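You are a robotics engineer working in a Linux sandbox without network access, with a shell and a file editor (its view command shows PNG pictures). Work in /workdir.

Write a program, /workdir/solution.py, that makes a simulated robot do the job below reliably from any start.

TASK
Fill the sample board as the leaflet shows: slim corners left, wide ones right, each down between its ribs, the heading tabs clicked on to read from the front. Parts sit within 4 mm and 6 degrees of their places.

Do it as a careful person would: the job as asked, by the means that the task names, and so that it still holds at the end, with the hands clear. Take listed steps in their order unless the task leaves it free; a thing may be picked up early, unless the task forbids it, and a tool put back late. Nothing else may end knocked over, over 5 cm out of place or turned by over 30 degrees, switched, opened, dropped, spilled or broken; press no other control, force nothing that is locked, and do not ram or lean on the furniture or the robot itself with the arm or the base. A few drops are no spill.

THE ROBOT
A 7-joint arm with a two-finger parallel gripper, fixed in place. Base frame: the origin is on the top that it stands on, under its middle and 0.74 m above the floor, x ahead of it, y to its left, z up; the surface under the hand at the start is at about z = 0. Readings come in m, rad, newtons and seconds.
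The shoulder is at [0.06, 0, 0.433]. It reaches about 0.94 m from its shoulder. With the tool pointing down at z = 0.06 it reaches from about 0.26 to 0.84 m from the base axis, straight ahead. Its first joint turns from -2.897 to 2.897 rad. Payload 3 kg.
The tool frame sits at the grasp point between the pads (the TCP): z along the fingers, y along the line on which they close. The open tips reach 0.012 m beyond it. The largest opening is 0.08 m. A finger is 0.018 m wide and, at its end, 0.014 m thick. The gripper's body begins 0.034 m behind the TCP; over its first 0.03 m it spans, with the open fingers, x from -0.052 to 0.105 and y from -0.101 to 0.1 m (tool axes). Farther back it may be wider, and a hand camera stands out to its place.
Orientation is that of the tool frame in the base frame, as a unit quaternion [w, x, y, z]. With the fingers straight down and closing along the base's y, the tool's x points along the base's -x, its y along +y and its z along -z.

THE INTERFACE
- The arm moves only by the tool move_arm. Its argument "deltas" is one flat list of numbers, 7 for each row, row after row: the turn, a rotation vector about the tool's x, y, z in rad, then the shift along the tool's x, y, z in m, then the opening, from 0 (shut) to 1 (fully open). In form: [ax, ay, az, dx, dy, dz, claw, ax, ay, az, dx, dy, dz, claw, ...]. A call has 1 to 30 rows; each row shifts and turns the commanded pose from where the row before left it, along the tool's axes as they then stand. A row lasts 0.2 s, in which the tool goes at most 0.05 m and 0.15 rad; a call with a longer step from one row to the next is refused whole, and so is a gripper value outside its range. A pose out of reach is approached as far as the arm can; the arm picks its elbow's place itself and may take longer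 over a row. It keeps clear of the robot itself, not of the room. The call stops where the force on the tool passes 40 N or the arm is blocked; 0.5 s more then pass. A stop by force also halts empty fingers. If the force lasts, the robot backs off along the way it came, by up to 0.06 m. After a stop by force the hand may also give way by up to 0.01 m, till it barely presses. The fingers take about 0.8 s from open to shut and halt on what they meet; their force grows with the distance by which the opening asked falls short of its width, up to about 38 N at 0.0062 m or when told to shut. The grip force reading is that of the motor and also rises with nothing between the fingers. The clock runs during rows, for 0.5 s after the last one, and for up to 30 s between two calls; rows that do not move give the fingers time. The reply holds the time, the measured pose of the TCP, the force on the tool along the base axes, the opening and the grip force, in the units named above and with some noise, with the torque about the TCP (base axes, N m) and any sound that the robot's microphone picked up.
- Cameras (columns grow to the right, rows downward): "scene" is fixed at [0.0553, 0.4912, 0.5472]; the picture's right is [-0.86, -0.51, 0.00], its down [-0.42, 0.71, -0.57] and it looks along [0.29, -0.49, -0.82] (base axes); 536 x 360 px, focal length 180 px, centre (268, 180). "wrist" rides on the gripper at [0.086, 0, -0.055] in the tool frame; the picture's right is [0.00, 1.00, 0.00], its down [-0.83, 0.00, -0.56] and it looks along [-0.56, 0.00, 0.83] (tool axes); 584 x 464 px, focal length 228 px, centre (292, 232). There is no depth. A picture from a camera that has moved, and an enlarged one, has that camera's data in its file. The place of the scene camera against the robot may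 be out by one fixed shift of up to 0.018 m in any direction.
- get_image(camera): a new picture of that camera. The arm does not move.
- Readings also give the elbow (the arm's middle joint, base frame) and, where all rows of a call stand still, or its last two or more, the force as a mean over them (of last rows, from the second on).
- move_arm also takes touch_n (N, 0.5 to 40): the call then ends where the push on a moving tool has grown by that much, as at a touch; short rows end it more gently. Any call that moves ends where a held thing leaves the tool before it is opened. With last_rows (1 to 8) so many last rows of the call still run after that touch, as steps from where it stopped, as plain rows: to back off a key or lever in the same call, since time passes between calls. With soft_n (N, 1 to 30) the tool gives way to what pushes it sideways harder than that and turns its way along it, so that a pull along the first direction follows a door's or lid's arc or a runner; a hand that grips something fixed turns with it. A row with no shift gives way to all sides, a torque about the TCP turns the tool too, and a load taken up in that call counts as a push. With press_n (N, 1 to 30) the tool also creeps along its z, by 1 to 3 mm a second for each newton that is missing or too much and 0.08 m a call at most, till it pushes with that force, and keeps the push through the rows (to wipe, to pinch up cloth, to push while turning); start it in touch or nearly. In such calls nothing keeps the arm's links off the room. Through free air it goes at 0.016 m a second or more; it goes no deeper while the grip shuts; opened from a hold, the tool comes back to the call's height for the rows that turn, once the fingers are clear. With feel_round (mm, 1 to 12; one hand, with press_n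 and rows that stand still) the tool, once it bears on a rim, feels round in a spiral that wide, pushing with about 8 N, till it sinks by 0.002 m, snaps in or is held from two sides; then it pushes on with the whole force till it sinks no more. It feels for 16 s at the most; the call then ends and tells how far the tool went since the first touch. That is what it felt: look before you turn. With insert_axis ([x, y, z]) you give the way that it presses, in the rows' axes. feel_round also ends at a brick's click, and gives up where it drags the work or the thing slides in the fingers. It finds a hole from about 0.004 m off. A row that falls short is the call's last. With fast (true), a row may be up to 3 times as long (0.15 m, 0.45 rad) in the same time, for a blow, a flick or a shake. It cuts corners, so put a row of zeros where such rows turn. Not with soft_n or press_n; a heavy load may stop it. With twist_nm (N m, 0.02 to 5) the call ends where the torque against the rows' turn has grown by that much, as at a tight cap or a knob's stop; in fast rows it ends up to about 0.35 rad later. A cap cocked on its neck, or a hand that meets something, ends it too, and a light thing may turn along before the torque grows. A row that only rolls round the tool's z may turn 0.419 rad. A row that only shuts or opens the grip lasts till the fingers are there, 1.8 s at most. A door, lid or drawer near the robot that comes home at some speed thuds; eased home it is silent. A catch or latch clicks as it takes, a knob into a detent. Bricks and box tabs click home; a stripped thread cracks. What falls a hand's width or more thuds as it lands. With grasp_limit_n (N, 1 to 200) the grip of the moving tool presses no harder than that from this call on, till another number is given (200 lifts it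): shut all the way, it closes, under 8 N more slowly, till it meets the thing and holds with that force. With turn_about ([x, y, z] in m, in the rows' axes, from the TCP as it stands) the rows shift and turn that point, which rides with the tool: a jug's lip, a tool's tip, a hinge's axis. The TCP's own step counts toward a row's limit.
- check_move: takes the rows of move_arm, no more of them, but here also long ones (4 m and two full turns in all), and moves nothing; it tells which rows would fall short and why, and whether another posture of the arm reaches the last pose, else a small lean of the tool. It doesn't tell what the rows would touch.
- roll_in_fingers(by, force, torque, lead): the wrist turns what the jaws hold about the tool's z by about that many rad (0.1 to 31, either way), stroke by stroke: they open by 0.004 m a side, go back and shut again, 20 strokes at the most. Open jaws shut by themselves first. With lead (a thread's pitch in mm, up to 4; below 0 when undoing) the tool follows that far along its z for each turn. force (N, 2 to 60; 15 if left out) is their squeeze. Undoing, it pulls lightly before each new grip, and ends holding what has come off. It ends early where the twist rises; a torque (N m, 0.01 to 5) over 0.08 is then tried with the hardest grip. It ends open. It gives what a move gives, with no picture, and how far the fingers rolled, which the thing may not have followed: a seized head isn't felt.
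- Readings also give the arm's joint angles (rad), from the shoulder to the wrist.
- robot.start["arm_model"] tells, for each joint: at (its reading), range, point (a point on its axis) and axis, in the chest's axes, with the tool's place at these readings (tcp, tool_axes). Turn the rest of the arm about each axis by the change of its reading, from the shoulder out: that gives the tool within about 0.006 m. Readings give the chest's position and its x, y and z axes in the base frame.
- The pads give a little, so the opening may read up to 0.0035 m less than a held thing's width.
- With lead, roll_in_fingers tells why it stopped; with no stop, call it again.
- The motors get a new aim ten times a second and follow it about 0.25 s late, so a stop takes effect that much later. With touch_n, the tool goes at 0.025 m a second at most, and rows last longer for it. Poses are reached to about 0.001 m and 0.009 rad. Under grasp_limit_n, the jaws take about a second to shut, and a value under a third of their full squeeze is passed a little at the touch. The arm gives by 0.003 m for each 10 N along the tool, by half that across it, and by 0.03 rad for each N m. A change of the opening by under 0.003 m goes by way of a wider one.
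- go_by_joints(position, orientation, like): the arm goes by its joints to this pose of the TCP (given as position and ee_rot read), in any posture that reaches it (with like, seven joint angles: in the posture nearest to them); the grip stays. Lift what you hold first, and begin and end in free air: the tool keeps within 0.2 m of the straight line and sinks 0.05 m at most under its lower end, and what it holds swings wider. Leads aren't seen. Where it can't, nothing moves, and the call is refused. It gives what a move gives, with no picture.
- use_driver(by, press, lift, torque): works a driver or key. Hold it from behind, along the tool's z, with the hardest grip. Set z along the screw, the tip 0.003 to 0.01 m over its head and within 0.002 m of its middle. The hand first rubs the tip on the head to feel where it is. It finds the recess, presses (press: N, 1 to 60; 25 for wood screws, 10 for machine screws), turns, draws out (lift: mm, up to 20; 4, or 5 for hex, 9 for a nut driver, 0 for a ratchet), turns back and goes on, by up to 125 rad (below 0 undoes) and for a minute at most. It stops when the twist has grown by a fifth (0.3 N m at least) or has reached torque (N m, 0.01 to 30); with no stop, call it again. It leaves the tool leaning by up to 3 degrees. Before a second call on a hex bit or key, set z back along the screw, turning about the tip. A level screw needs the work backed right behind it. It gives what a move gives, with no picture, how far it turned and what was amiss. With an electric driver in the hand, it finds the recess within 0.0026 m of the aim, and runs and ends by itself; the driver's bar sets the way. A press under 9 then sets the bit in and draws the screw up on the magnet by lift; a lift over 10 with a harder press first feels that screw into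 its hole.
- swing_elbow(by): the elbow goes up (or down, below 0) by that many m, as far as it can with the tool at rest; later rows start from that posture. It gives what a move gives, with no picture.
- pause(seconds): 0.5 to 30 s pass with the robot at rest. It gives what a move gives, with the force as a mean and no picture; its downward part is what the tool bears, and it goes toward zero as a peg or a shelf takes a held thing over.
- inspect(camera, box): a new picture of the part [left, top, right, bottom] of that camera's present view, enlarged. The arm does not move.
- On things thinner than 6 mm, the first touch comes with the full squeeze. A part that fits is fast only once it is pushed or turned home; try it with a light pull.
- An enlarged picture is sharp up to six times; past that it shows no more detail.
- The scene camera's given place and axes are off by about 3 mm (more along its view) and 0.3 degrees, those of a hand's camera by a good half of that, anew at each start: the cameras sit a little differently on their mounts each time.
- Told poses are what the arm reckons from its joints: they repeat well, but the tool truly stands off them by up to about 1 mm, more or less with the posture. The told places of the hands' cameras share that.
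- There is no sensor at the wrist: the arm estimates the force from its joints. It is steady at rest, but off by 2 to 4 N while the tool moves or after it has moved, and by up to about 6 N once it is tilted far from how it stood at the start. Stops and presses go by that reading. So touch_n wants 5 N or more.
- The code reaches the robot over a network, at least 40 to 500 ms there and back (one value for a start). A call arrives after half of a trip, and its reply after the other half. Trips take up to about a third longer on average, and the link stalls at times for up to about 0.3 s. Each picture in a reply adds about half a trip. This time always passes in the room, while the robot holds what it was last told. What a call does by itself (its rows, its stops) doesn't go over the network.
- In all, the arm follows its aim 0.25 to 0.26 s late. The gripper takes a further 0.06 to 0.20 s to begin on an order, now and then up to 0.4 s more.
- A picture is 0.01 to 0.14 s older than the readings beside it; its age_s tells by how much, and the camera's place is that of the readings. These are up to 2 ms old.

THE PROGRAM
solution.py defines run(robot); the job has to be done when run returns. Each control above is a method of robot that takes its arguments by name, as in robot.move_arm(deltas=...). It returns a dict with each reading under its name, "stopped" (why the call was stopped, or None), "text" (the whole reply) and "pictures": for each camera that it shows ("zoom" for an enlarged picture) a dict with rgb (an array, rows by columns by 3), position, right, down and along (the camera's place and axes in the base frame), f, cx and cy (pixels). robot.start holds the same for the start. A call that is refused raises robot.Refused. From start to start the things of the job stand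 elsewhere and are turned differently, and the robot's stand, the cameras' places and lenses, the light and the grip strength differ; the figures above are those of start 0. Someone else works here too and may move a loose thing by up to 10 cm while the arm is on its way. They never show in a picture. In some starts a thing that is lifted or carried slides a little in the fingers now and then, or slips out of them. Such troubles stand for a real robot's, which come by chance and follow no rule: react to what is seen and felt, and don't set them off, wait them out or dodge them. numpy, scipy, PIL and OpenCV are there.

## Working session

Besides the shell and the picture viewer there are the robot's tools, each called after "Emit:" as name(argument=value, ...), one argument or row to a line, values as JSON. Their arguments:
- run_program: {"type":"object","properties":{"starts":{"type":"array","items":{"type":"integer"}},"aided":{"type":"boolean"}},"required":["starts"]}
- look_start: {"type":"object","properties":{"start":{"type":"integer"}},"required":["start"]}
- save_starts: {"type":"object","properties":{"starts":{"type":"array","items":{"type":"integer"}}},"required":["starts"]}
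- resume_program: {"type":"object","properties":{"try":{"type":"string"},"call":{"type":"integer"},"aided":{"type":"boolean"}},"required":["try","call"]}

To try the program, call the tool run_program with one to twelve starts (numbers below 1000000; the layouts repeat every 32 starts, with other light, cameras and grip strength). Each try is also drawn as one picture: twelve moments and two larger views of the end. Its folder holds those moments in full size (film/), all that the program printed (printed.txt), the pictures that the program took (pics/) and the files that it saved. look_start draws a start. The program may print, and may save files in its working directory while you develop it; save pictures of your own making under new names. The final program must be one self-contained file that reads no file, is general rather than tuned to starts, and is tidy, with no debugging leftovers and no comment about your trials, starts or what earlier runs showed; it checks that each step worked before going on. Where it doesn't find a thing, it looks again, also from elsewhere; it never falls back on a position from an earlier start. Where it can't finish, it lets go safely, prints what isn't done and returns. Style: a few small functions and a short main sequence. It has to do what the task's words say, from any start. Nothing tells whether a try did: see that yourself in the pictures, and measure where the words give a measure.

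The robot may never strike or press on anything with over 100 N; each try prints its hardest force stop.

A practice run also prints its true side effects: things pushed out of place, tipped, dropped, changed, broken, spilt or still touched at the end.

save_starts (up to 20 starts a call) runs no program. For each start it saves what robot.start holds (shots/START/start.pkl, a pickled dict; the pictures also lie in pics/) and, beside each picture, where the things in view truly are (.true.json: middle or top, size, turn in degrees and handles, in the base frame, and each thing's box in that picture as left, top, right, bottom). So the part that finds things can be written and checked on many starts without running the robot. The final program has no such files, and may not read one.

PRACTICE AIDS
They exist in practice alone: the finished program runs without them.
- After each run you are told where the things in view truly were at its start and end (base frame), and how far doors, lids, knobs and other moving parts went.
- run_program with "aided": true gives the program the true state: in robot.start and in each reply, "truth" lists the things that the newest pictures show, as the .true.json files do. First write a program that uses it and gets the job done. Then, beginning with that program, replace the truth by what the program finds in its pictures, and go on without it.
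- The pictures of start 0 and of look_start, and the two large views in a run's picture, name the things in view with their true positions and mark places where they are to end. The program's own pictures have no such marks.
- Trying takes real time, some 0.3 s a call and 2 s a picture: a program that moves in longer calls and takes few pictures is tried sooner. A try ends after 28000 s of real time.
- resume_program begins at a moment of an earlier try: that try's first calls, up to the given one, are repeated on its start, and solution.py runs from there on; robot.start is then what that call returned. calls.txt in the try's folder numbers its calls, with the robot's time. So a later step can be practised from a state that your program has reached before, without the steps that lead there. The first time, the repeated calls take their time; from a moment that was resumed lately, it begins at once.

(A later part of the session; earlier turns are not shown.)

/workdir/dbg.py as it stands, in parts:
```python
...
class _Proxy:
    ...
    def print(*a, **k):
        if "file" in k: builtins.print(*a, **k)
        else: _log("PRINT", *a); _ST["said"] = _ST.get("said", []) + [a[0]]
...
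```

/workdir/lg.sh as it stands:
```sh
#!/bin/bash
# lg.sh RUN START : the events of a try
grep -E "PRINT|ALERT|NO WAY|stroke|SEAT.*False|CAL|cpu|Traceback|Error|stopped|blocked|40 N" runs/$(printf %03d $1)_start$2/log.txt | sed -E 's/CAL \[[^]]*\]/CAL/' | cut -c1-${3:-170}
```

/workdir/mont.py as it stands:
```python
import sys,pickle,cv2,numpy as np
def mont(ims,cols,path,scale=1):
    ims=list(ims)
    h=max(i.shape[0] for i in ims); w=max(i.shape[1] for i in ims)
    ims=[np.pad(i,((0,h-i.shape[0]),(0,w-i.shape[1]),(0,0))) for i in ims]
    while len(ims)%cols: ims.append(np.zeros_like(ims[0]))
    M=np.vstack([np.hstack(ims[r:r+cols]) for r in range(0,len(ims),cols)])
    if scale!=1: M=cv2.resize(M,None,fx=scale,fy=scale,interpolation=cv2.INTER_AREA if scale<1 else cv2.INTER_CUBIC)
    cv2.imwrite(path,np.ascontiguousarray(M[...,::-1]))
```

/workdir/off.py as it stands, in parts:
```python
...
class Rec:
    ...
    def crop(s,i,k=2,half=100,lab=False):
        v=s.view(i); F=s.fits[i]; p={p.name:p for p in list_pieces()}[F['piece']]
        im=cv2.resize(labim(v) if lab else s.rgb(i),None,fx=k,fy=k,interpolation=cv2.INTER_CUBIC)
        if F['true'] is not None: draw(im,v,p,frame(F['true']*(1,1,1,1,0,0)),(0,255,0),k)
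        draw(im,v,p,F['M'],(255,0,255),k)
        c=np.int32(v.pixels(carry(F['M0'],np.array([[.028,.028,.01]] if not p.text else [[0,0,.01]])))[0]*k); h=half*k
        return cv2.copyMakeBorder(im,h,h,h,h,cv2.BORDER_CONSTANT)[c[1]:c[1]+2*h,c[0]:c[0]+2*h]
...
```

```bash
cd /workdir && cat > sl.sh <<'EOF'
#!/bin/bash
# sl.sh RUN START FROM TO : part of a log
awk -v a=$3 -v b=$4 '{n=substr($1,2)+0; if(n>=a&&n<=b)print}' runs/$(printf %03d $1)_start$2/log.txt | sed -E "s/\{'position.*\]\} /{} /; s/ +/ /g" | cut -c1-${5:-200}
EOF
chmod +x sl.sh; ./sl.sh 17 7 176 197 260; echo; grep -E "held  |SEAT" runs/017_start7/log.txt | head -44 | sed -E 's/ corner//; s/moved//; s/ +/ /g' | cut -c1-150
```

```text
[177] CHOOSE slim black corner at (326.5 95.8 0.0 134.9°) grasp (33.0 6.0 18.0 -90.0°) w 0.066 to goal
[178] move_arm 1 [380.4, 458.1, 79.4] w79.2 F [2.0, -2.0, 0.0] q4 2.11 side -5 t242 
[179] go_by_joints 0 {} [395.3, 285.6, 79.7] w79.2 F [1.0, -0.0, 1.0] q4 2.50 side -2 t243 
[180] go_by_joints 0 {} [375.5, 152.2, 80.0] w79.2 F [0.0, -1.0, 1.0] q4 2.77 side -4 t245 
[181] move_arm 3 [298.7, 114.2, 60.3] w79.2 F [2.0, -0.0, 0.0] q4 2.95 side 0 t246 
[182] refit slim black corner pic 34 score 0.73 moved (-1.5 0.5 0.0 0.6°) err (-0.6 1.3 0.0 0.5°) true-goal None
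[183] move_arm 2 {'touch_n': 8} [297.2, 115.1, 17.5] w79.2 F [-1.0, -0.0, 1.0] q4 2.85 side 1 t248 
[184] move_arm 1 [297.2, 115.1, 17.6] w65.1 F [-0.0, -1.0, 1.0] q4 2.85 side 1 t250 
[185] move_arm 3 [297.0, 114.8, 60.0] w65.1 F [-0.0, -1.0, 1.0] q4 2.95 side 2 t251 
[186] move_arm 3 [375.7, 153.3, 81.1] w65.1 F [-0.0, -0.0, -0.0] q4 2.77 side -0 t253 
[187] go_by_joints 0 {} [406.9, 235.5, 80.3] w65.1 F [1.0, 0.0, 1.0] q4 2.57 side 2 t254 
[188] go_by_joints 0 {} [429.5, 339.6, 80.1] w65.1 F [-0.0, -1.0, 0.0] q4 2.31 side -0 t256 
[189] go_by_joints 0 {} [430.9, 457.7, 79.8] w65.1 F [0.0, -1.0, 1.0] q4 1.99 side -0 t257 
[190] move_arm 1 [431.7, 458.9, 60.2] w65.1 F [-1.0, 1.0, 0.0] q4 1.96 side -0 t258 
[191] held slim black corner pic 35 score 0.86 moved (0.5 0.0 0.0 0.0°) err (0.9 0.8 0.3 -0.6°) true-goal (0.0 -0.3 28.0 0.6°)
[192] move_arm 2 [431.2, 459.7, 40.8] w65.1 F [0.0, -1.0, 1.0] q4 1.94 side -2 t260 
[193] move_arm 8 {'press_n': 8} [432.4, 459.8, 35.5] w65.1 F [2.0, -3.0, 7.0] q4 1.93 side -0 t262 
[194] move_arm 8 {'press_n': 10, 'feel_round': 4} [436.5, 455.0, 31.7] w65.1 F [3.0, -4.0, 2.0] q4 1.92 side -1 t272 stopped in row 8: it sank and bears again, or is held from two sides the tool went since the first touch: [0.0039, -0.0048, -0.0037]
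[194] SEAT slim black corner True (5.3 -3.7 -0.3 -1.3°) it sank and bears again, or is held from two sides False
[195] move_arm 1 [436.5, 454.9, 31.5] w79.2 F [-2.0, -1.0, 1.0] q4 1.92 side -1 t274 
[196] move_arm 2 [435.0, 455.8, 59.4] w79.2 F [-1.0, -0.0, 0.0] q4 1.96 side -1 t275 
[197] refit slim black corner pic 36 score 0.80 moved (5.0 -3.5 -0.7 -0.6°) err (1.0 1.3 -0.7 -0.2°) true-goal (4.0 -4.8 0.0 -0.4°)

[54] held slim red pic 12 score 0.96 (1.2 0.0 0.0 0.0°) err (0.7 1.4 -0.9 0.3°) true-goal (0.6 -0.1 29.0 -0.2°)
[56] SEAT slim red True (-0.5 -0.4 -0.7 0.1°) False
[74] held slim brown pic 15 score 0.82 (0.8 0.0 0.0 0.0°) err (0.6 0.8 0.9 0.6°) true-goal (-0.1 -0.4 27.0 -0.2°)
[76] SEAT slim brown True (0.4 -0.4 0.1 -0.2°) False
[96] held slim gold pic 18 score 0.95 (1.0 0.0 0.0 0.0°) err (1.3 0.7 -1.2 -0.8°) true-goal (0.2 -0.2 29.0 0.8°)
[98] SEAT slim gold True (0.5 0.9 2.1 -0.3° -0° -1°) False
[170] held slim white pic 32 score 0.93 (-1.2 0.0 0.0 0.0°) err (0.0 0.3 0.7 -0.4°) true-goal (-1.3 -0.8 27.0 0.6°)
[172] SEAT slim white True (1.1 -0.1 0.0 -0.1°) False
[191] held slim black pic 35 score 0.86 (0.5 0.0 0.0 0.0°) err (0.9 0.8 0.3 -0.6°) true-goal (0.0 -0.3 28.0 0.6°)
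[194] SEAT slim black True (5.3 -3.7 -0.3 -1.3°) it sank and bears again, or is held from two sides False
[304] held medium red pic 59 score 0.94 (0.0 0.0 0.0 0.0°) err (1.8 1.1 -0.7 0.2° -0° -0°) true-goal (-2.0 -1.3 28.0 -0.4°)
[306] SEAT medium red True (0.4 0.0 -0.8 -0.3°) False
[324] held medium brown pic 62 score 0.85 (-0.8 0.0 0.0 0.0°) err (0.4 0.6 0.6 -0.5°) true-goal (-0.6 -1.4 28.0 0.6°)
[326] SEAT medium brown True (0.5 -0.0 0.2 0.1°) False
[394] held medium gold pic 75 score 0.83 (-2.3 0.0 0.0 0.0°) err (-0.4 1.2 0.8 0.3°) true-goal (-0.2 -0.3 27.0 -0.6°)
[397] SEAT medium gold True (0.8 -2.2 0.4 -0.4°) it sank and bears again, or is held from two sides False
[415] held medium white pic 78 score 0.85 (-0.5 0.0 0.0 0.0°) err (0.5 0.3 1.0 -0.3°) true-goal (0.1 -1.5 27.0 0.4°)
[417] SEAT medium white True (1.0 0.4 1.1 -0.3°) False
[607] held medium black pic 114 score 0.82 (-0.2 0.0 0.0 0.0°) err (0.8 1.1 -0.0 -0.8°) true-goal (-1.4 0.3 28.0 0.5°)
[610] SEAT medium black True (3.7 -1.2 -0.5 -0.7°) it sank and bears again, or is held from two sides False
[638] held wide red pic 117 score 0.90 (-2.5 0.0 0.0 0.0°) err (-0.2 -0.0 0.8 -0.5°) true-goal (10.0 0.8 30.0 0.5°)
[735] held wide brown pic 123 score 0.78 (0.0 0.0 0.0 0.0°) err (1.9 1.5 0.2 0.4°) true-goal (-0.7 -2.4 28.0 -0.5°)
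[737] SEAT wide brown True (0.6 -0.5 2.4 -0.0°) False
[795] held wide gold pic 136 score 0.91 (-0.2 0.0 0.0 0.0°) err (0.3 0.5 0.3 0.4°) true-goal (-1.0 -0.6 28.0 -0.3°)
[797] SEAT wide gold True (0.6 -0.3 0.0 0.1°) False
[820] held wide white pic 139 score 0.83 (0.5 0.0 0.0 0.0°) err (0.4 -0.3 -0.6 -0.7°) true-goal (0.3 0.5 28.0 0.7°)
[822] SEAT wide white True (0.2 0.0 -0.4 -0.0°) False
[840] held wide black pic 142 score 0.84 (0.2 0.0 0.0 0.0°) err (1.7 1.4 0.7 -0.5° -1° 0°) true-goal (-1.4 -1.1 28.0 0.7° 1° 0°)
[842] SEAT wide black True (1.3 0.2 0.4 0.1°) False
[884] held slim tab pic 147 score 0.91 (-0.2 0.0 0.0 0.0°) err None true-goal None
[886] SEAT slim tab True (-0.4 -1.3 -0.1 0.5°) True
[1485] held medium tab pic 172 score 0.96 (-1.0 0.0 0.0 0.0°) err None true-goal None
[1488] SEAT medium tab True (-0.6 -1.1 0.1 -0.0°) it sank and bears again, or is held from two sides True
[1569] held wide tab pic 187 score 0.25 (-8.8 0.0 0.0 0.0°) err None true-goal None
[1592] held wide tab pic 190 score 0.32 (3.3 0.0 0.0 0.0°) err None true-goal None
[1664] held wide tab pic 204 score 0.33 (1.2 0.0 0.0 0.0°) err None true-goal None
[1687] held wide tab pic 207 score 0.37 (-1.2 0.0 0.0 0.0°) err None true-goal None
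[1710] held wide tab pic 210 score 0.24 (-9.0 0.0 0.0 0.0°) err None true-goal None
```

```bash
cd /workdir && cat > cr.py <<'EOF'
from off import *
R=Rec(int(sys.argv[1]),int(sys.argv[2])); ids=[int(a) for a in sys.argv[3:]]
mont([R.crop(i,1,150) for i in ids]+[R.crop(i,1,150,True) for i in ids],len(ids),'v/a.png')
EOF
python cr.py 17 7 187 190 148 172 186; ./sl.sh 17 7 884 890; grep -E "FOUND" runs/017_start7/log.txt | tail -8 | sed -E 's/FOUND.*(slim tab)/\1/'; ./sl.sh 17 7 1770 1800
```

```text
[884] held slim tab pic 147 score 0.91 moved (-0.2 0.0 0.0 0.0°) err None true-goal None
[885] move_arm 3 [490.5, 434.7, 38.1] w67.7 F [-1.0, -2.0, 1.0] q4 1.85 side 1 t1156 
[886] move_arm 8 {'press_n': 8} [490.2, 433.4, 28.9] w67.7 F [-3.0, -7.0, 10.0] q4 1.83 side 2 t1158 heard: snap
[886] SEAT slim tab True (-0.4 -1.3 -0.1 0.5°) True
[887] move_arm 1 [490.2, 433.4, 28.8] w79.9 F [-1.0, -0.0, 1.0] q4 1.84 side 2 t1159 
[888] move_arm 2 [489.8, 433.8, 53.9] w79.9 F [-1.0, -0.0, 1.0] q4 1.87 side 2 t1160 
[889] refit slim tab pic 148 score 0.59 moved (-3.8 0.3 2.8 0.9°) err None true-goal None
[890] move_arm 2 [450.6, 434.5, 80.3] w79.9 F [-0.0, -0.0, -0.0] q4 2.02 side 1 t1162 
[1231] slim tab:=(0.9 -0.5 0.5 0.2°); medium tab:(573.6 633.3 0.0 -64.8°); wide tab:(655.2 23.6 0.0 -130.5°)
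[1531] slim tab:=(1.6 1.5 -1.2 1.1°); medium tab:=(0.8 0.5 0.5 -0.3°); wide tab:(655.4 23.5 0.0 -130.5°)
[1650] slim tab:=(1.4 1.0 -0.2 0.8°); medium tab:=(0.8 -0.5 1.0 -0.6°); wide tab:(576.2 1.0 0.0 -93.3°)
[1771] slim tab:(491.4 432.0 11.8 -94.7° -7° -3°); medium tab:=(0.1 0.0 1.3 -1.1°); wide tab:(453.4 111.7 0.0 -93.3°)
[1840] slim tab:(491.3 432.8 13.3 -93.0° -5° -3°); medium tab:=(0.8 -0.5 1.0 -0.7°); wide tab:(453.0 112.1 0.0 -92.4°)
[1912] slim tab:=(1.9 0.5 -1.5 0.9°); medium tab:=(0.8 -0.7 0.8 -1.4°); wide tab:(453.1 111.7 0.0 -92.7°)
[2070] slim tab:=(1.1 -1.2 0.3 -0.4°); medium tab:=(0.6 -0.7 1.0 -1.3°); wide tab:(453.1 111.7 0.0 -93.0°)
[2228] slim tab:(491.3 436.6 13.3 -90.4° 4° -1°); medium tab:=(0.1 -0.5 1.3 -0.4°); wide tab:(453.1 112.0 0.0 -93.6°)
[1770] move_arm 2 [340.4, 50.8, 260.5] w79.5 F [2.0, 1.0, 1.0] q4 2.73 side 0 t1796 
[1771] FOUND slim red:=(-0.2 1.3 0.5 0.7°); slim brown:=(0.1 1.2 -1.2 0.2°); slim gold:=(-0.6 0.2 -0.5 -0.1°); slim white:=(-0.1 -0.0 2.5 -0.1°); slim black:=(0.5 0.2 -1.0 0.2°); medium red:=(-0.9 1.0
[1772] check: would fall short: row 1 (row 1: joint 7 at its end (1 is at the shoulder); short by 0.026 m and 0.122 rad; another posture of the arm reaches the last
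[1778] check: would fall short: row 1 (row 1: joint 5, 6 at its end (1 is at the shoulder); short by 0.006 m and 0.035 rad; another posture of the arm reaches the l
[1789] CHOOSE slim tab at (491.4 432.0 11.8 -94.7° -7° -3°) grasp (1.4 -1.1 17.1 -40.1° 17° -0°) w 0.02 to (375.0 100.0 0.0 -91.7°)
[1790] move_arm 2 [404.4, 62.2, 259.8] w54.8 F [-1.0, 0.0, 0.0] q4 2.52 side -2 t1829 
[1791] go_by_joints 0 {} [425.2, 131.1, 215.4] w54.8 F [-1.0, 0.0, -0.0] q4 2.51 side 9 t1831 
[1792] go_by_joints 0 {} [446.9, 215.3, 170.5] w54.8 F [-2.0, -2.0, -0.0] q4 2.49 side 33 t1832 
[1793] go_by_joints 0 {} [450.8, 316.9, 124.9] w54.8 F [0.0, -2.0, 1.0] q4 2.42 side 74 t1834 
[1794] go_by_joints 0 {} [450.8, 433.2, 80.5] w54.8 F [-0.0, -1.0, -1.0] q4 2.12 side 9 t1836 
[1795] move_arm 2 [491.7, 433.0, 59.4] w54.8 F [-1.0, -1.0, 0.0] q4 1.99 side 1 t1838 
[1796] refit slim tab pic 223 score 0.63 moved (0.5 2.3 0.0 10.3°) err None true-goal None
[1797] move_arm 3 {'touch_n': 8} [491.3, 434.6, 34.1] w54.8 F [-1.0, -1.0, 1.0] q4 1.94 side -14 t1840 stopped in row 3: the force on the tool changed by as much as was asked 
[1797] PRINT Trying again: stopped in row 3: the force on the tool changed by as much as was asked.
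[1798] move_arm 3 [490.6, 434.3, 64.5] w54.8 F [0.0, -1.0, 0.0] q4 1.99 side -15 t1841 
[1799] move_arm 2 [452.0, 434.1, 80.5] w79.5 F [-1.0, -0.0, 0.0] q4 2.11 side -11 t1842 
[1800] go_by_joints 0 {} [451.0, 314.9, 144.8] w79.5 F [-0.0, -0.0, 0.0] q4 2.44 side 46 t1844 
```

View /workdir/v/a.png

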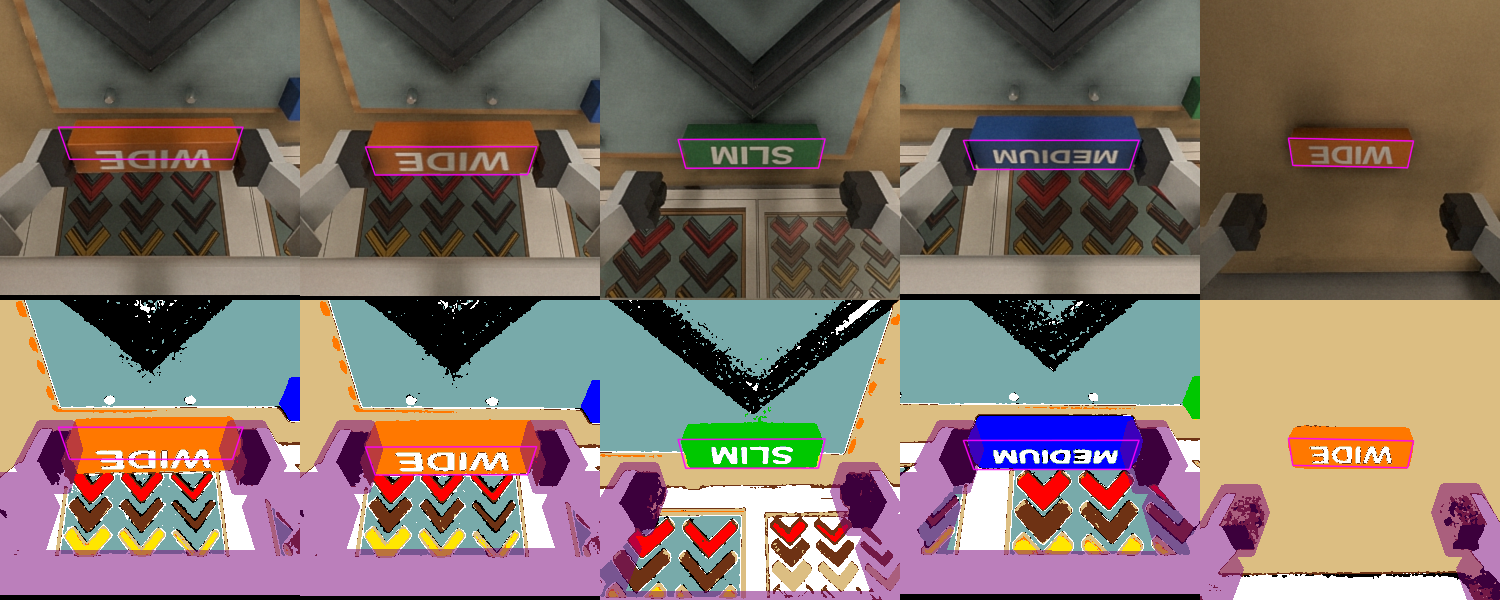

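```bash
cd /workdir && ./lg.sh 17 5 150 | grep -v "SEAT.*True" | sed -E "s/\{'position.*//" | head -50; echo; ./lg.sh 17 2 150 | grep -v "SEAT.*True" | sed -E "s/\{'position.*//; s/move_arm//; s/stopped in row//" | head -48
```

```text
[22] CAL (367.2 -72.9 0.0 -1.0°) 0.086
[85]   move_arm 8 {'press_n': 10, 'feel_round': 4} [304.3, 18.5, 31.7] w65.2 F [-1.0, 1.0, 2.0] q4 2.92 side -5 t115 stopped in row 8: it sank and bea
[110] CAL (366.9 -70.4 0.0 -1.4°) 0.087
[278]   move_arm 8 {'press_n': 10, 'feel_round': 4} [404.2, -50.6, 34.6] w65.0 F [-4.0, 1.0, 3.0] q4 2.47 side 94 t348 stopped in row 8: it sank and b
[301]   move_arm 8 {'press_n': 10, 'feel_round': 4} [453.2, -52.8, 31.7] w65.2 F [-1.0, 2.0, 0.0] q4 2.56 side 2 t379 stopped in row 8: it sank and be
[346]   move_arm 8 {'press_n': 10, 'feel_round': 4} [296.9, -159.5, 32.0] w65.2 F [-2.0, 1.0, -1.0] q4 2.84 side -4 t435 stopped in row 8: it sank and
[372] CAL (367.8 -69.6 0.0 -1.2°) 0.09
[426] PRINT The wide white corner does not sit right and is taken anew.
[433]   move_arm 2 {'touch_n': 8} [371.6, 322.9, 25.4] w64.8 F [-2.0, -1.0, 1.0] q4 2.40 side 2 t558 stopped in row 2: the force on the tool changed b
[454]   move_arm 1  [396.9, -162.3, 31.6] w79.0 F [-4.0, 2.0, 2.0] q4 2.62 side 1 t580 stopped in row 1: the force on the tool passed its limit at 40 
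[499] CAL (367.7 -69.6 0.0 -1.2°) 0.112
[532] PRINT The slim tab does not sit right and is taken anew.
[584] CAL (367.6 -69.8 0.0 -1.2°) 0.086
[610] PRINT Trying again: the slim tab is not where it was.
[633] CAL (367.7 -69.8 0.0 -1.3°) 0.093
[719] CAL (367.8 -69.8 0.0 -1.3°) 0.094
[777] PRINT The wide tab does not sit right and is taken anew.
[798] PRINT The wide tab does not sit right and is taken anew.
[819] PRINT The wide tab does not sit right and is taken anew.
[824]   move_arm 2 {'touch_n': 8} [450.9, -326.0, 20.5] w67.4 F [-2.0, 1.0, 3.0] q4 2.20 side -1 t1078 stopped in row 2: the force on the tool changed
[840] PRINT The wide tab does not sit right and is taken anew.
[861] PRINT The wide tab does not sit right and is taken anew.
[882] PRINT The wide tab does not sit right and is taken anew.
[903] PRINT The wide tab does not sit right and is taken anew.
[934] CAL (367.8 -70.0 0.0 -1.3°) 0.114
[954] CHOOSE stroke slim white corner at (433.0 35.0 18.5 132.1°) (417.8 35.7 48.6 -2.9° 17° 0°) 0.0 (-0.1 1.6 -0.0 0.0°)
[963] CHOOSE wide white corner at (427.5 -177.6 18.8 135.2°) NO WAY
[977] PRINT The wide tab does not sit right and is taken anew.
[998] PRINT The wide tab does not sit right and is taken anew.
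[1019] PRINT The wide tab does not sit right and is taken anew.
[1040] PRINT The wide tab does not sit right and is taken anew.
[1061] PRINT The wide tab does not sit right and is taken anew.
[1082] PRINT The wide tab does not sit right and is taken anew.
[1103] PRINT The wide tab does not sit right and is taken anew.
[1152] CAL (367.7 -70.0 0.0 -1.4°) 0.096
[1172] CHOOSE stroke slim white corner at (433.2 35.9 18.3 132.4°) (418.0 36.6 48.4 -2.6° 17° 0°) 0.0 (-0.2 0.6 -0.0 0.0°)
[1183] CHOOSE stroke medium white corner at (430.5 -72.2 18.3 133.5°) (415.3 -71.8 48.4 -1.5° 17° 0°) 0.0 (-0.1 0.7 -0.0 0.0°)
[1190] CHOOSE wide white corner at (427.8 -177.7 18.8 135.2°) NO WAY
[1211]   move_arm 2 {'touch_n': 8} [474.3, -299.4, 22.6] w67.4 F [-3.0, -1.0, 1.0] q4 2.20 side -2 t1530 stopped in row 2: the force on the tool chang
[1255] CAL (367.4 -69.7 0.0 -1.2°) 0.104
[1295]   move_arm 2 {'touch_n': 8} [475.6, -300.3, 21.9] w67.6 F [-2.0, -0.0, 1.0] q4 2.19 side 0 t1640 stopped in row 2: the force on the tool change
[1315] SEAT medium tab False (1.6 -0.9 -13.6 -0.0°)  False
[1315] PRINT The medium tab does not sit right and is taken anew.
[1316] PRINT Trying again: the arm fell short.
[1341] CAL (363.2 -72.9 0.0 0.2°) 0.117
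[1359] CHOOSE medium tab at (505.2 -71.5 3.0 -90.9°) NO WAY
[1375] SEAT wide tab False (1.8 -0.5 -12.2 -0.3°)  False
[1375] PRINT The wide tab does not sit right and is taken anew.
[1376] PRINT Trying again: the arm fell short.
[1377]   move_arm 1 {'touch_n': 8} [502.5, -180.1, 17.4] w67.4 F [-2.0, -1.0, 1.0] q4 2.30 side -3 t1757 stopped in row 1: the force on the tool chang

[21] CAL (363.7 285.4 0.0 -3.4°) 0.097
[55]    8 {'press_n': 8} [253.9, 419.2, 31.3] w65.3 F [-2.0, -0.0, 1.0] q4 2.37 side 0 t85  6: the force on the tool passed its 
[73] PRINT Trying again: the arm fell short.
[99] CAL (363.6 285.2 0.0 -3.3°) 0.065
[184] CAL (363.5 285.3 0.0 -3.4°) 0.091
[209] ALERT the forearm leant on something, up to 27 N
[210] ALERT the forearm leant on something, up to 35 N
[211] ALERT the forearm leant on something, up to 23 N
[262] CAL (363.4 285.3 0.0 -3.3°) 0.095
[362] CAL (363.6 285.2 0.0 -3.3°) 0.079
[425] CAL (363.7 285.1 0.0 -3.3°) 0.087
[472] PRINT Trying again: the arm fell short.
[494] CAL (363.6 285.2 0.0 -3.4°) 0.09
[529]    8 {'press_n': 10, 'feel_round': 4} [449.0, 261.4, 34.7] w65.3 F [2.0, -2.0, 0.0] q4 2.12 side -177 t800  8: the force o
[587] PRINT Trying again: the arm fell short.
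[613] CAL (363.2 286.0 0.0 -3.3°) 0.097
[652]    2 {'touch_n': 8} [145.4, 367.5, 22.3] w65.0 F [-1.0, -0.0, 0.0] q4 2.60 side 1 t959  2: the force on the tool changed b
[667]   go_by_joints 0 
[667] PRINT Trying again: the held thing left the tool.
[690] CAL (363.2 286.0 0.0 -3.5°) 0.08
[722] PRINT Trying again: the wide brown corner is not where it was.
[746] CAL (363.2 286.0 0.0 -3.3°) 0.091
[778] PRINT Trying again: the wide brown corner is not where it was.
[802] CAL (363.1 286.4 0.0 -3.3°) 0.091
[834] PRINT Trying again: the wide brown corner is not where it was.
[858] CAL (363.2 286.1 0.0 -3.3°) 0.107
[890] PRINT Trying again: the wide brown corner is not where it was.
[914] CAL (363.2 286.1 0.0 -3.4°) 0.065
[946] PRINT Trying again: the wide brown corner is not where it was.
[963] PRINT Trying again: the arm fell short.
[964]    1 {'touch_n': 8} [340.6, 194.7, 54.3] w65.3 F [0.0, 2.0, 2.0] q4 2.75 side -27 t1444  1: the force on the tool changed 
[988] CAL (363.2 286.2 0.0 -3.3°) 0.098
[1088] CAL (363.2 286.1 0.0 -3.3°) 0.086
[1148] CAL (363.3 286.1 0.0 -3.4°) 0.078
[1166] CHOOSE medium tab at (673.7 563.4 0.0 -91.2°) NO WAY
[1195] CHOOSE stroke medium tab at (673.7 563.4 0.0 -91.2°) NO WAY
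[1236] PRINT The wide tab does not sit right and is taken anew.
[1259] PRINT The wide tab does not sit right and is taken anew.
[1282] PRINT The wide tab does not sit right and is taken anew.
[1305] PRINT The wide tab does not sit right and is taken anew.
[1328] PRINT The wide tab does not sit right and is taken anew.
[1351] PRINT The wide tab does not sit right and is taken anew.
[1374] PRINT The wide tab does not sit right and is taken anew.
[1380]    2 {'touch_n': 8} [574.8, -49.8, 15.6] w67.6 F [-1.0, -1.0, 1.0] q4 2.16 side -1 t2005  2: the force on the tool change
[1404] CAL (363.3 286.0 0.0 -3.5°) 0.078
[1424] CHOOSE stroke slim white corner at (433.2 388.7 18.5 130.3°) (418.1 389.9 48.6 -4.7° 17° -0°) 0.0 (-0.8 1.3 -0.0 0.0°)
[1434] CHOOSE stroke medium white corner at (426.8 281.4 18.3 131.8°) (411.7 282.2 48.4 -3.2° 17° 0°) 0.0 (-0.9 0.8 -0.0 0.0°)
[1466] CHOOSE wide brown corner at (175.3 275.5 0.0 133.2°) NO WAY
```

```bash
cd /workdir && ./sl.sh 17 5 1296 1318 230 | grep -v check; ./sl.sh 17 5 1370 1380 230| grep -v check
```

```text
[1296] move_arm 1 [475.5, -300.2, 21.8] w80.0 F [-2.0, -1.0, 1.0] q4 2.19 side 0 t1641 
[1297] move_arm 3 [474.7, -300.0, 63.6] w80.0 F [-2.0, 0.0, 0.0] q4 2.25 side -1 t1642 
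[1298] refit medium tab pic 217 score 0.97 moved (6.5 -0.5 0.0 -3.4°) err (1.5 -0.5 0.0 -0.7°) true-goal None
[1300] CHOOSE medium tab at (481.5 -300.5 0.0 -94.7°) grasp (0.0 0.0 15.0 90.0°) w 0.068 to goal
[1301] move_arm 1 [449.3, -300.2, 80.5] w80.0 F [-3.0, 0.0, 1.0] q4 2.34 side -0 t1644 
[1302] go_by_joints 0 {} [449.7, -300.5, 80.3] w80.0 F [-3.0, 0.0, -1.0] q4 2.34 side 2 t1644 
[1303] move_arm 1 [481.1, -300.9, 56.6] w80.0 F [-2.0, 0.0, 2.0] q4 2.22 side 1 t1645 
[1304] refit medium tab pic 218 score 0.98 moved (0.2 0.2 0.0 -0.3°) err (1.7 -0.3 0.0 -0.9°) true-goal None
[1305] move_arm 2 {'touch_n': 8} [481.8, -300.1, 15.4] w80.0 F [-2.0, 1.0, 1.0] q4 2.16 side 2 t1648 
[1306] move_arm 1 [481.8, -300.1, 15.4] w67.3 F [-2.0, 2.0, 0.0] q4 2.16 side 2 t1649 
[1307] move_arm 3 [481.7, -300.0, 56.6] w67.3 F [-2.0, 1.0, -1.0] q4 2.23 side 1 t1650 
[1308] move_arm 1 [449.8, -300.6, 80.6] w67.3 F [-3.0, 1.0, -0.0] q4 2.34 side 0 t1651 
[1309] go_by_joints 0 {} [449.5, -175.7, 79.8] w67.3 F [-2.0, 0.0, 0.0] q4 2.54 side 3 t1652 
[1310] go_by_joints 0 {} [449.6, -71.9, 79.9] w67.3 F [-3.0, -1.0, -0.0] q4 2.64 side 1 t1654 
[1311] move_arm 2 [507.8, -72.8, 57.3] w67.3 F [-3.0, 1.0, 0.0] q4 2.43 side 2 t1655 
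[1312] held medium tab pic 219 score 0.97 moved (-1.2 0.0 0.0 0.0°) err (0.5 -0.8 1.3 -0.3°) true-goal (-1.6 0.6 27.0 0.2°)
[1313] move_arm 2 [507.5, -73.0, 37.3] w67.3 F [-2.0, -1.0, 0.0] q4 2.40 side 2 t1656 
[1314] move_arm 8 {'press_n': 8} [507.7, -72.8, 22.6] w67.3 F [-3.0, 0.0, 1.0] q4 2.38 side 2 t1658 
[1315] move_arm 8 {'press_n': 25} [509.2, -73.5, 15.4] w67.3 F [-8.0, -1.0, 25.0] q4 2.36 side 2 t1660 
[1315] SEAT medium tab False (1.6 -0.9 -13.6 -0.0°) False
[1315] PRINT The medium tab does not sit right and is taken anew.
[1316] move_arm 3 [505.8, -72.0, 47.6] w67.3 F [-2.0, 1.0, -0.0] q4 2.42 side 2 t1661 
[1316] PRINT Trying again: the arm fell short.
[1317] move_arm 1 {'touch_n': 8} [505.9, -72.2, 16.5] w67.3 F [-2.0, -0.0, 0.0] q4 2.37 side 2 t1663 
[1318] move_arm 1 [505.8, -72.2, 16.4] w75.2 F [-2.0, -2.0, 0.0] q4 2.37 side 2 t1664 
[1370] go_by_joints 0 {} [456.1, -180.5, 80.0] w67.4 F [-1.0, 1.0, 0.0] q4 2.52 side -1 t1748 
[1371] move_arm 2 [503.2, -180.5, 57.4] w67.4 F [-3.0, 1.0, 2.0] q4 2.35 side -1 t1748 
[1372] held wide tab pic 231 score 0.95 moved (-2.0 0.0 0.0 0.0°) err (-1.8 -0.5 2.4 0.5° -5° 0°) true-goal (-0.8 0.5 26.0 -0.2° 5° 0°)
[1373] move_arm 2 [504.0, -180.4, 37.2] w67.4 F [-1.0, 1.0, 1.0] q4 2.32 side -1 t1750 
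[1374] move_arm 8 {'press_n': 8} [504.3, -180.7, 23.2] w67.4 F [-1.0, -0.0, 1.0] q4 2.30 side -1 t1752 
[1375] move_arm 8 {'press_n': 25} [505.6, -181.0, 16.8] w67.4 F [-7.0, 1.0, 25.0] q4 2.28 side 1 t1754 
[1375] SEAT wide tab False (1.8 -0.5 -12.2 -0.3°) False
[1375] PRINT The wide tab does not sit right and is taken anew.
[1376] move_arm 3 [501.9, -179.7, 48.1] w67.4 F [-1.0, 0.0, -1.0] q4 2.35 side -2 t1755 
[1376] PRINT Trying again: the arm fell short.
[1377] move_arm 1 {'touch_n': 8} [502.5, -180.1, 17.4] w67.4 F [-2.0, -1.0, 1.0] q4 2.30 side -3 t1757 stopped in row 1: the force on the tool changed by as much as was asked 
[1378] move_arm 1 [502.5, -180.1, 17.4] w75.4 F [-2.0, -0.0, 1.0] q4 2.30 side -3 t1758 
[1379] move_arm 4 [501.8, -179.5, 64.2] w75.4 F [-3.0, 1.0, -1.0] q4 2.37 side -3 t1760 
[1380] move_arm 2 [456.3, -179.8, 80.5] w80.0 F [-2.0, 1.0, 1.0] q4 2.52 side -3 t1761 
```

View /workdir/runs/017_start5/film.png

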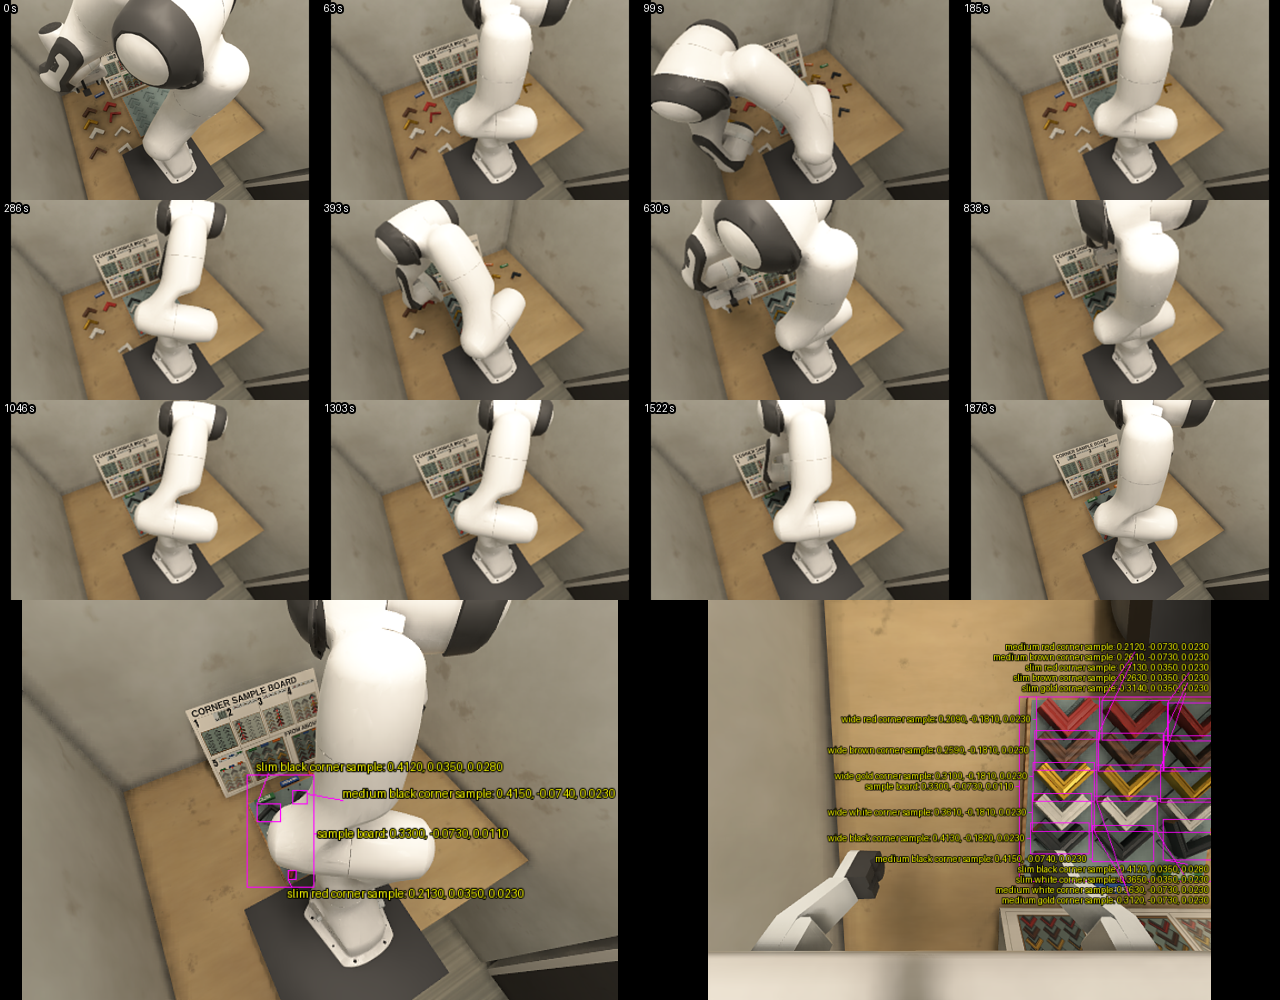

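```bash
cd /workdir && cat > bt.py <<'EOF'
import pickle,sys
for s in sys.argv[2:]:
    D=pickle.load(open(f'runs/{int(sys.argv[1]):03d}_start{s}/rec.pkl','rb')); last=None; out=[]
    for r in D['rec']:
        if r['kind']=='look':
            for t in r['truth'] or []:
                if t['name']=='sample board':
                    c=(round(t['centre'][0]*1e3),round(t['centre'][1]*1e3),t['yaw'])
                    if last is None or max(abs(c[0]-last[0]),abs(c[1]-last[1]))>1: out.append(f"pic {lastpic if last else 0}->{r['pic']} {c}"); last=c
                    lastpic=r['pic']
    print(s,'; '.join(out))
EOF
python bt.py 17 5 2 7 10
```

```text
5 pic 0->1 (367, -73, -91.0); pic 15->16 (366, -70, -91.0); pic 216->217 (331, -73, -90.0)
2 pic 0->1 (363, 286, -93.0); pic 435->436 (344, 282, -91.0); pic 464->465 (344, 280, -91.0)
7 pic 0->1 (344, 331, -91.0); pic 35->36 (346, 330, -92.0)
10 pic 0->1 (272, 280, -86.0); pic 214->215 (274, 279, -86.0)
```

```bash
cd /workdir && ./sl.sh 17 5 1273 1298 200 | grep -v check; n=$(grep -E "pic 435 " runs/017_start2/log.txt | head -1 | sed -E 's/^\[([0-9]+)\].*/\1/'); echo "--- $n"; grep -nE "pic (43[0-9]) " runs/017_start2/log.txt | cut -c1-120
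```

```text
[1273] FOUND slim red:=(-1.0 -0.0 1.0 0.3°); slim brown:=(0.0 0.9 -1.0 -0.0°); slim gold:=(0.1 0.9 0.5 0.3°); slim white:=(-0.6 -0.3 3.8 -0.9°); slim black:=(1.4 0.9 -0.5 1.1°); medium red:=(0.2 -0.0 
[1282] CHOOSE medium tab at (506.5 -73.5 17.3 -90.1° 5° -2°) grasp (0.0 0.0 15.0 90.0°) w 0.068 to (475.0 -300.0 0.0 -91.2°)
[1283] move_arm 1 [361.7, -350.2, 260.6] w80.0 F [-5.0, 1.0, 0.0] q4 2.24 side 28 t1624 
[1284] go_by_joints 0 {} [411.4, -202.9, 170.9] w80.0 F [-2.0, -1.0, 1.0] q4 2.52 side 7 t1626 
[1285] go_by_joints 0 {} [449.4, -75.0, 79.8] w80.0 F [-4.0, 0.0, 0.0] q4 2.61 side -27 t1627 
[1286] move_arm 2 [507.8, -74.9, 58.0] w80.0 F [-4.0, 2.0, 1.0] q4 2.40 side -23 t1628 
[1287] refit medium tab pic 216 score 0.96 moved (-2.5 1.0 0.0 2.6°) err (-2.0 -0.5 3.3 3.4° 5° -2°) true-goal (-1.6 0.6 0.0 0.2°)
[1288] move_arm 2 {'touch_n': 8} [504.7, -73.5, 32.3] w80.0 F [-3.0, -1.0, 2.0] q4 2.38 side -23 t1630 
[1289] move_arm 1 [504.7, -73.6, 32.3] w67.8 F [-3.0, -1.0, 1.0] q4 2.38 side -23 t1632 
[1290] move_arm 2 [502.6, -74.1, 54.2] w67.6 F [-4.0, 0.0, -8.0] q4 2.42 side -19 t1633 
[1291] move_arm 2 [451.8, -74.7, 83.6] w67.6 F [-3.0, -0.0, -1.0] q4 2.60 side -26 t1634 heard: pop
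[1292] go_by_joints 0 {} [450.5, -176.1, 80.1] w67.6 F [-2.0, -1.0, -1.0] q4 2.52 side -8 t1635 
[1293] go_by_joints 0 {} [449.4, -299.2, 80.0] w67.6 F [-3.0, 2.0, 2.0] q4 2.34 side -1 t1636 
[1294] move_arm 1 [475.1, -300.8, 57.6] w67.6 F [-2.0, 0.0, 0.0] q4 2.25 side -0 t1638 
[1295] move_arm 2 {'touch_n': 8} [475.6, -300.3, 21.9] w67.6 F [-2.0, -0.0, 1.0] q4 2.19 side 0 t1640 stopped in row 2: the force on the tool changed by as much as was asked 
[1296] move_arm 1 [475.5, -300.2, 21.8] w80.0 F [-2.0, -1.0, 1.0] q4 2.19 side 0 t1641 
[1297] move_arm 3 [474.7, -300.0, 63.6] w80.0 F [-2.0, 0.0, 0.0] q4 2.25 side -1 t1642 
[1298] refit medium tab pic 217 score 0.97 moved (6.5 -0.5 0.0 -3.4°) err (1.5 -0.5 0.0 -0.7°) true-goal None
--- 2637
2223:[2606] refit wide white corner pic 433 score 0.95 moved (0.5 0.3 2.8 0.6°) err (-0.2 0.3 2.8 0.2°) true-goal (0.7 -
2232:[2620] refit slim tab pic 434 score 0.70 moved (-2.8 2.0 0.0 10.3°) err None true-goal None
2244:[2637] refit slim tab pic 435 score 0.47 moved (-3.5 -1.2 0.0 -3.4°) err None true-goal None
```

```bash
cd /workdir && ./sl.sh 17 7 424 431 210; ./sl.sh 17 7 470 481 210 | grep -v "FOUND\|check"; ./sl.sh 17 7 526 532 210; grep CHOOSE runs/017_start7/log.txt | sed -n '14,15p' | cut -c1-150; echo; ./sl.sh 17 10 539 545 210;  ./sl.sh 17 10 592 598 210; ./sl.sh 17 10 909 914 210; ./sl.sh 17 10 288 292 130;  ./sl.sh 17 10 487 492 210
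```

```text
[424] go_by_joints 0 {} [373.0, 262.4, 80.1] w0.0 F [0.0, -0.0, -1.0] q4 2.45 side -22 t600 
[425] go_by_joints 0 {} [354.8, 189.5, 79.8] w0.0 F [0.0, -1.0, 0.0] q4 2.48 side -60 t601 
[426] move_arm 5 [200.2, 89.6, 60.8] w0.0 F [1.0, 0.0, 2.0] q4 2.94 side -88 t602 
[427] move_arm 1 [201.5, 90.6, 35.8] w0.0 F [0.0, -2.0, 2.0] q4 2.89 side -100 t603 
[428] move_arm 8 {'press_n': 6} [202.0, 90.8, 32.0] w0.0 F [-0.0, -2.0, 5.0] q4 2.88 side -102 t605 
[429] move_arm 8 {'press_n': 6} [281.0, 100.3, 26.7] w0.0 F [1.0, -1.0, 0.0] q4 2.68 side -56 t608 
[430] move_arm 3 [280.9, 100.8, 57.0] w0.0 F [0.0, -0.0, 1.0] q4 2.74 side -49 t609 
[431] move_arm 3 [379.0, 145.1, 79.7] w79.5 F [0.0, -1.0, 0.0] q4 2.46 side -39 t610 
[476] CHOOSE medium black corner at (220.3 90.3 0.0 128.1°) grasp (-8.1 56.8 17.8 -104.3° 46° 0°) w 0.017 to (350.0 75.0 0.0 133.4°)
[477] move_arm 2 [404.8, 64.0, 260.1] w66.6 F [0.0, -1.0, 0.0] q4 2.52 side -3 t678 
[478] go_by_joints 0 {} [384.1, 132.0, 80.3] w66.6 F [1.0, -1.0, 1.0] q4 2.23 side 0 t680 
[479] move_arm 6 [186.2, 51.7, 59.8] w66.6 F [1.0, 0.0, 1.0] q4 2.83 side 0 t682 out of reach, approached as far as the arm can: row 6 (row 6: the arm would meet the robot's body; short by 0.006 m and 0.0 rad)
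[480] refit medium black corner pic 90 score 0.51 moved (-1.0 0.0 0.0 2.3°) err (0.2 0.8 0.0 2.3°) true-goal None
[481] move_arm 2 {'touch_n': 8} [185.7, 50.3, 56.9] w66.6 F [1.0, -1.0, 1.0] q4 2.83 side 1 t683 out of reach, approached as far as the arm can: row 1 (row 1: the arm would meet the robot's body; short by 0.02 
[481] PRINT Trying again: the arm fell short.
[526] go_by_joints 0 {} [356.7, 185.7, 79.9] w0.0 F [-1.0, -2.0, -0.0] q4 2.48 side -59 t758 
[527] move_arm 5 [205.9, 91.8, 61.4] w0.0 F [0.0, 0.0, 1.0] q4 2.93 side -86 t759 
[528] move_arm 1 [207.5, 91.8, 35.3] w0.0 F [1.0, -1.0, 2.0] q4 2.87 side -97 t760 
[529] move_arm 8 {'press_n': 6} [207.7, 91.8, 32.0] w0.0 F [0.0, -2.0, 6.0] q4 2.87 side -99 t762 
[530] move_arm 8 {'press_n': 6} [287.2, 100.6, 26.9] w0.0 F [0.0, -1.0, 1.0] q4 2.67 side -55 t764 
[531] move_arm 3 [286.4, 100.5, 56.9] w0.0 F [2.0, -2.0, 0.0] q4 2.72 side -47 t766 
[532] move_arm 3 [380.1, 142.2, 80.0] w79.9 F [0.0, -1.0, 0.0] q4 2.46 side -40 t767 
[476] CHOOSE medium black corner at (220.3 90.3 0.0 128.1°) grasp (-8.1 56.8 17.8 -104.3° 46° 0°) w 0.017 to (350.0 75.0 0.0 133.4°)
[522] CHOOSE medium black corner at (220.2 90.0 0.0 127.8°) NO WAY

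[539] go_by_joints 0 {} [289.8, 263.3, 80.1] w0.0 F [-2.0, -2.0, -0.0] q4 2.64 side -45 t729 
[540] move_arm 4 [203.9, 163.8, 79.3] w0.0 F [-2.0, 1.0, -2.0] q4 2.99 side -75 t731 
[541] move_arm 1 [203.1, 164.4, 54.8] w0.0 F [-2.0, -0.0, -0.0] q4 2.94 side -89 t732 
[542] move_arm 8 {'press_n': 6} [203.5, 164.0, 50.3] w0.0 F [-1.0, -1.0, 7.0] q4 2.93 side -91 t734 
[543] move_arm 8 {'press_n': 6} [175.8, 163.4, 49.7] w0.0 F [-2.0, -1.0, -0.0] q4 2.97 side -114 t737 
[544] move_arm 2 [176.1, 163.0, 77.8] w0.0 F [-1.0, 1.0, -2.0] q4 3.04 side -98 t738 
[545] refit wide red corner pic 87 score 0.00 moved (-15.0 -15.0 0.0 -11.5°) err (-31.8 -15.5 -5.0 -10.1°) true-goal (16.8 0.5 5.0 -1.3°)
[545] PRINT Trying again: the wide red corner is not where it was.
[592] go_by_joints 0 {} [281.1, 271.2, 79.8] w0.0 F [-2.0, -1.0, -0.0] q4 2.64 side -48 t817 
[593] move_arm 4 [191.5, 162.1, 81.2] w0.0 F [-1.0, 1.0, -2.0] q4 3.02 side -86 t818 
[594] move_arm 1 [192.2, 161.9, 53.9] w0.0 F [-1.0, -0.0, -0.0] q4 2.96 side -100 t819 
[595] move_arm 8 {'press_n': 6} [191.8, 161.5, 50.1] w0.0 F [-2.0, -0.0, 6.0] q4 2.95 side -101 t822 
[596] move_arm 8 {'press_n': 6} [177.0, 162.7, 50.2] w0.0 F [3.0, -2.0, 6.0] q4 2.98 side -115 t824 
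[597] move_arm 2 [176.4, 162.5, 77.4] w0.0 F [-2.0, -1.0, -1.0] q4 3.03 side -98 t825 
[598] refit wide red corner pic 98 score 0.00 moved (-15.0 -15.0 0.0 -11.5°) err (-16.9 -16.6 -3.0 -10.1° -4° 0°) true-goal (1.9 1.6 3.0 -1.4° 4° 0°)
[598] PRINT Trying again: the wide red corner is not where it was.
[909] go_by_joints 0 {} [402.6, 570.3, 80.5] w80.1 F [-1.0, -0.0, -1.0] q4 1.67 side -11 t1284 
[910] move_arm 5 [570.9, 570.2, 54.5] w80.1 F [-2.0, 0.0, -0.0] q4 0.93 side -6 t1286 
[911] move_arm 1 [569.6, 570.4, 30.5] w80.1 F [-1.0, -0.0, -1.0] q4 0.87 side -5 t1287 
[912] move_arm 8 {'press_n': 6} [570.8, 571.6, 24.3] w80.1 F [-1.0, -1.0, 6.0] q4 0.85 side -4 t1289 
[913] move_arm 8 {'press_n': 6} [527.9, 571.6, 24.0] w79.9 F [-1.0, -1.0, 1.0] q4 1.14 side -7 t1291 stopped in row 7: the force on the tool passed its limit at 40 N (the readings are from after the stop) 
[914] move_arm 3 [527.7, 571.0, 53.7] w80.1 F [-1.0, 0.0, -0.0] q4 1.21 side -9 t1292 
[288] go_by_joints 0 {} [357.3, 185.6, 79.6] w79.4 F [-3.0, 2.0, -1.0] q4 2.78 side 17 t379 
[289] go_by_joints 0 {} [395.1, 102.4, 79.8] w79.4 F [-2.0, 2.0, -2.0] q4 2.81 side -31 t382 
[290] go_by_joints 0 {} [404.9, 11.7, 79.9] w79.4 F [-1.0, 0.0, -1.0] q4 2.76 side -80 t385 
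[291] go_by_joints 0 {} [401.3, -66.7, 80.1] w79.4 F [-1.0, -0.0, -2.0] q4 2.66 side -33 t387 
[292] move_arm 5 [268.2, -80.0, 68.8] w79.4 F [-0.0, -0.0, -1.0] q4 2.97 side -34 t389 stopped in row 5: the arm was blocked (fore
[292] ALERT the forearm leant on something, up to 59 N
[292] PRINT Trying again: stopped in row 5: the arm was blocked (forearm on something outside).
[487] go_by_joints 0 {} [261.4, 285.7, 79.6] w65.5 F [-2.0, -0.0, -1.0] q4 2.60 side -6 t640 
[488] move_arm 4 [192.9, 186.3, 63.9] w65.5 F [-2.0, 0.0, -1.0] q4 2.92 side -10 t643 
[489] held wide red corner pic 76 score 0.70 moved (0.0 0.0 0.0 0.0°) err (-0.7 -0.6 3.7 0.2° -8° -0°) true-goal (29.0 3.2 26.0 -0.3° 8° 0°)
[490] move_arm 2 {'touch_n': 8} [191.5, 185.1, 40.2] w65.5 F [-2.0, 1.0, 4.0] q4 2.88 side -10 t645 
[491] move_arm 1 [191.5, 184.9, 39.1] w79.4 F [-2.0, 0.0, 2.0] q4 2.88 side -10 t646 
[492] move_arm 2 [191.5, 185.0, 49.0] w79.4 F [-1.0, -0.0, -1.0] q4 2.89 side -10 t647 out of reach, approached as far as the arm can: row 1 (row 1: the arm would meet the robot's body; short by 0.003 m and 0.0
[492] PRINT Trying again: the arm fell short.
```

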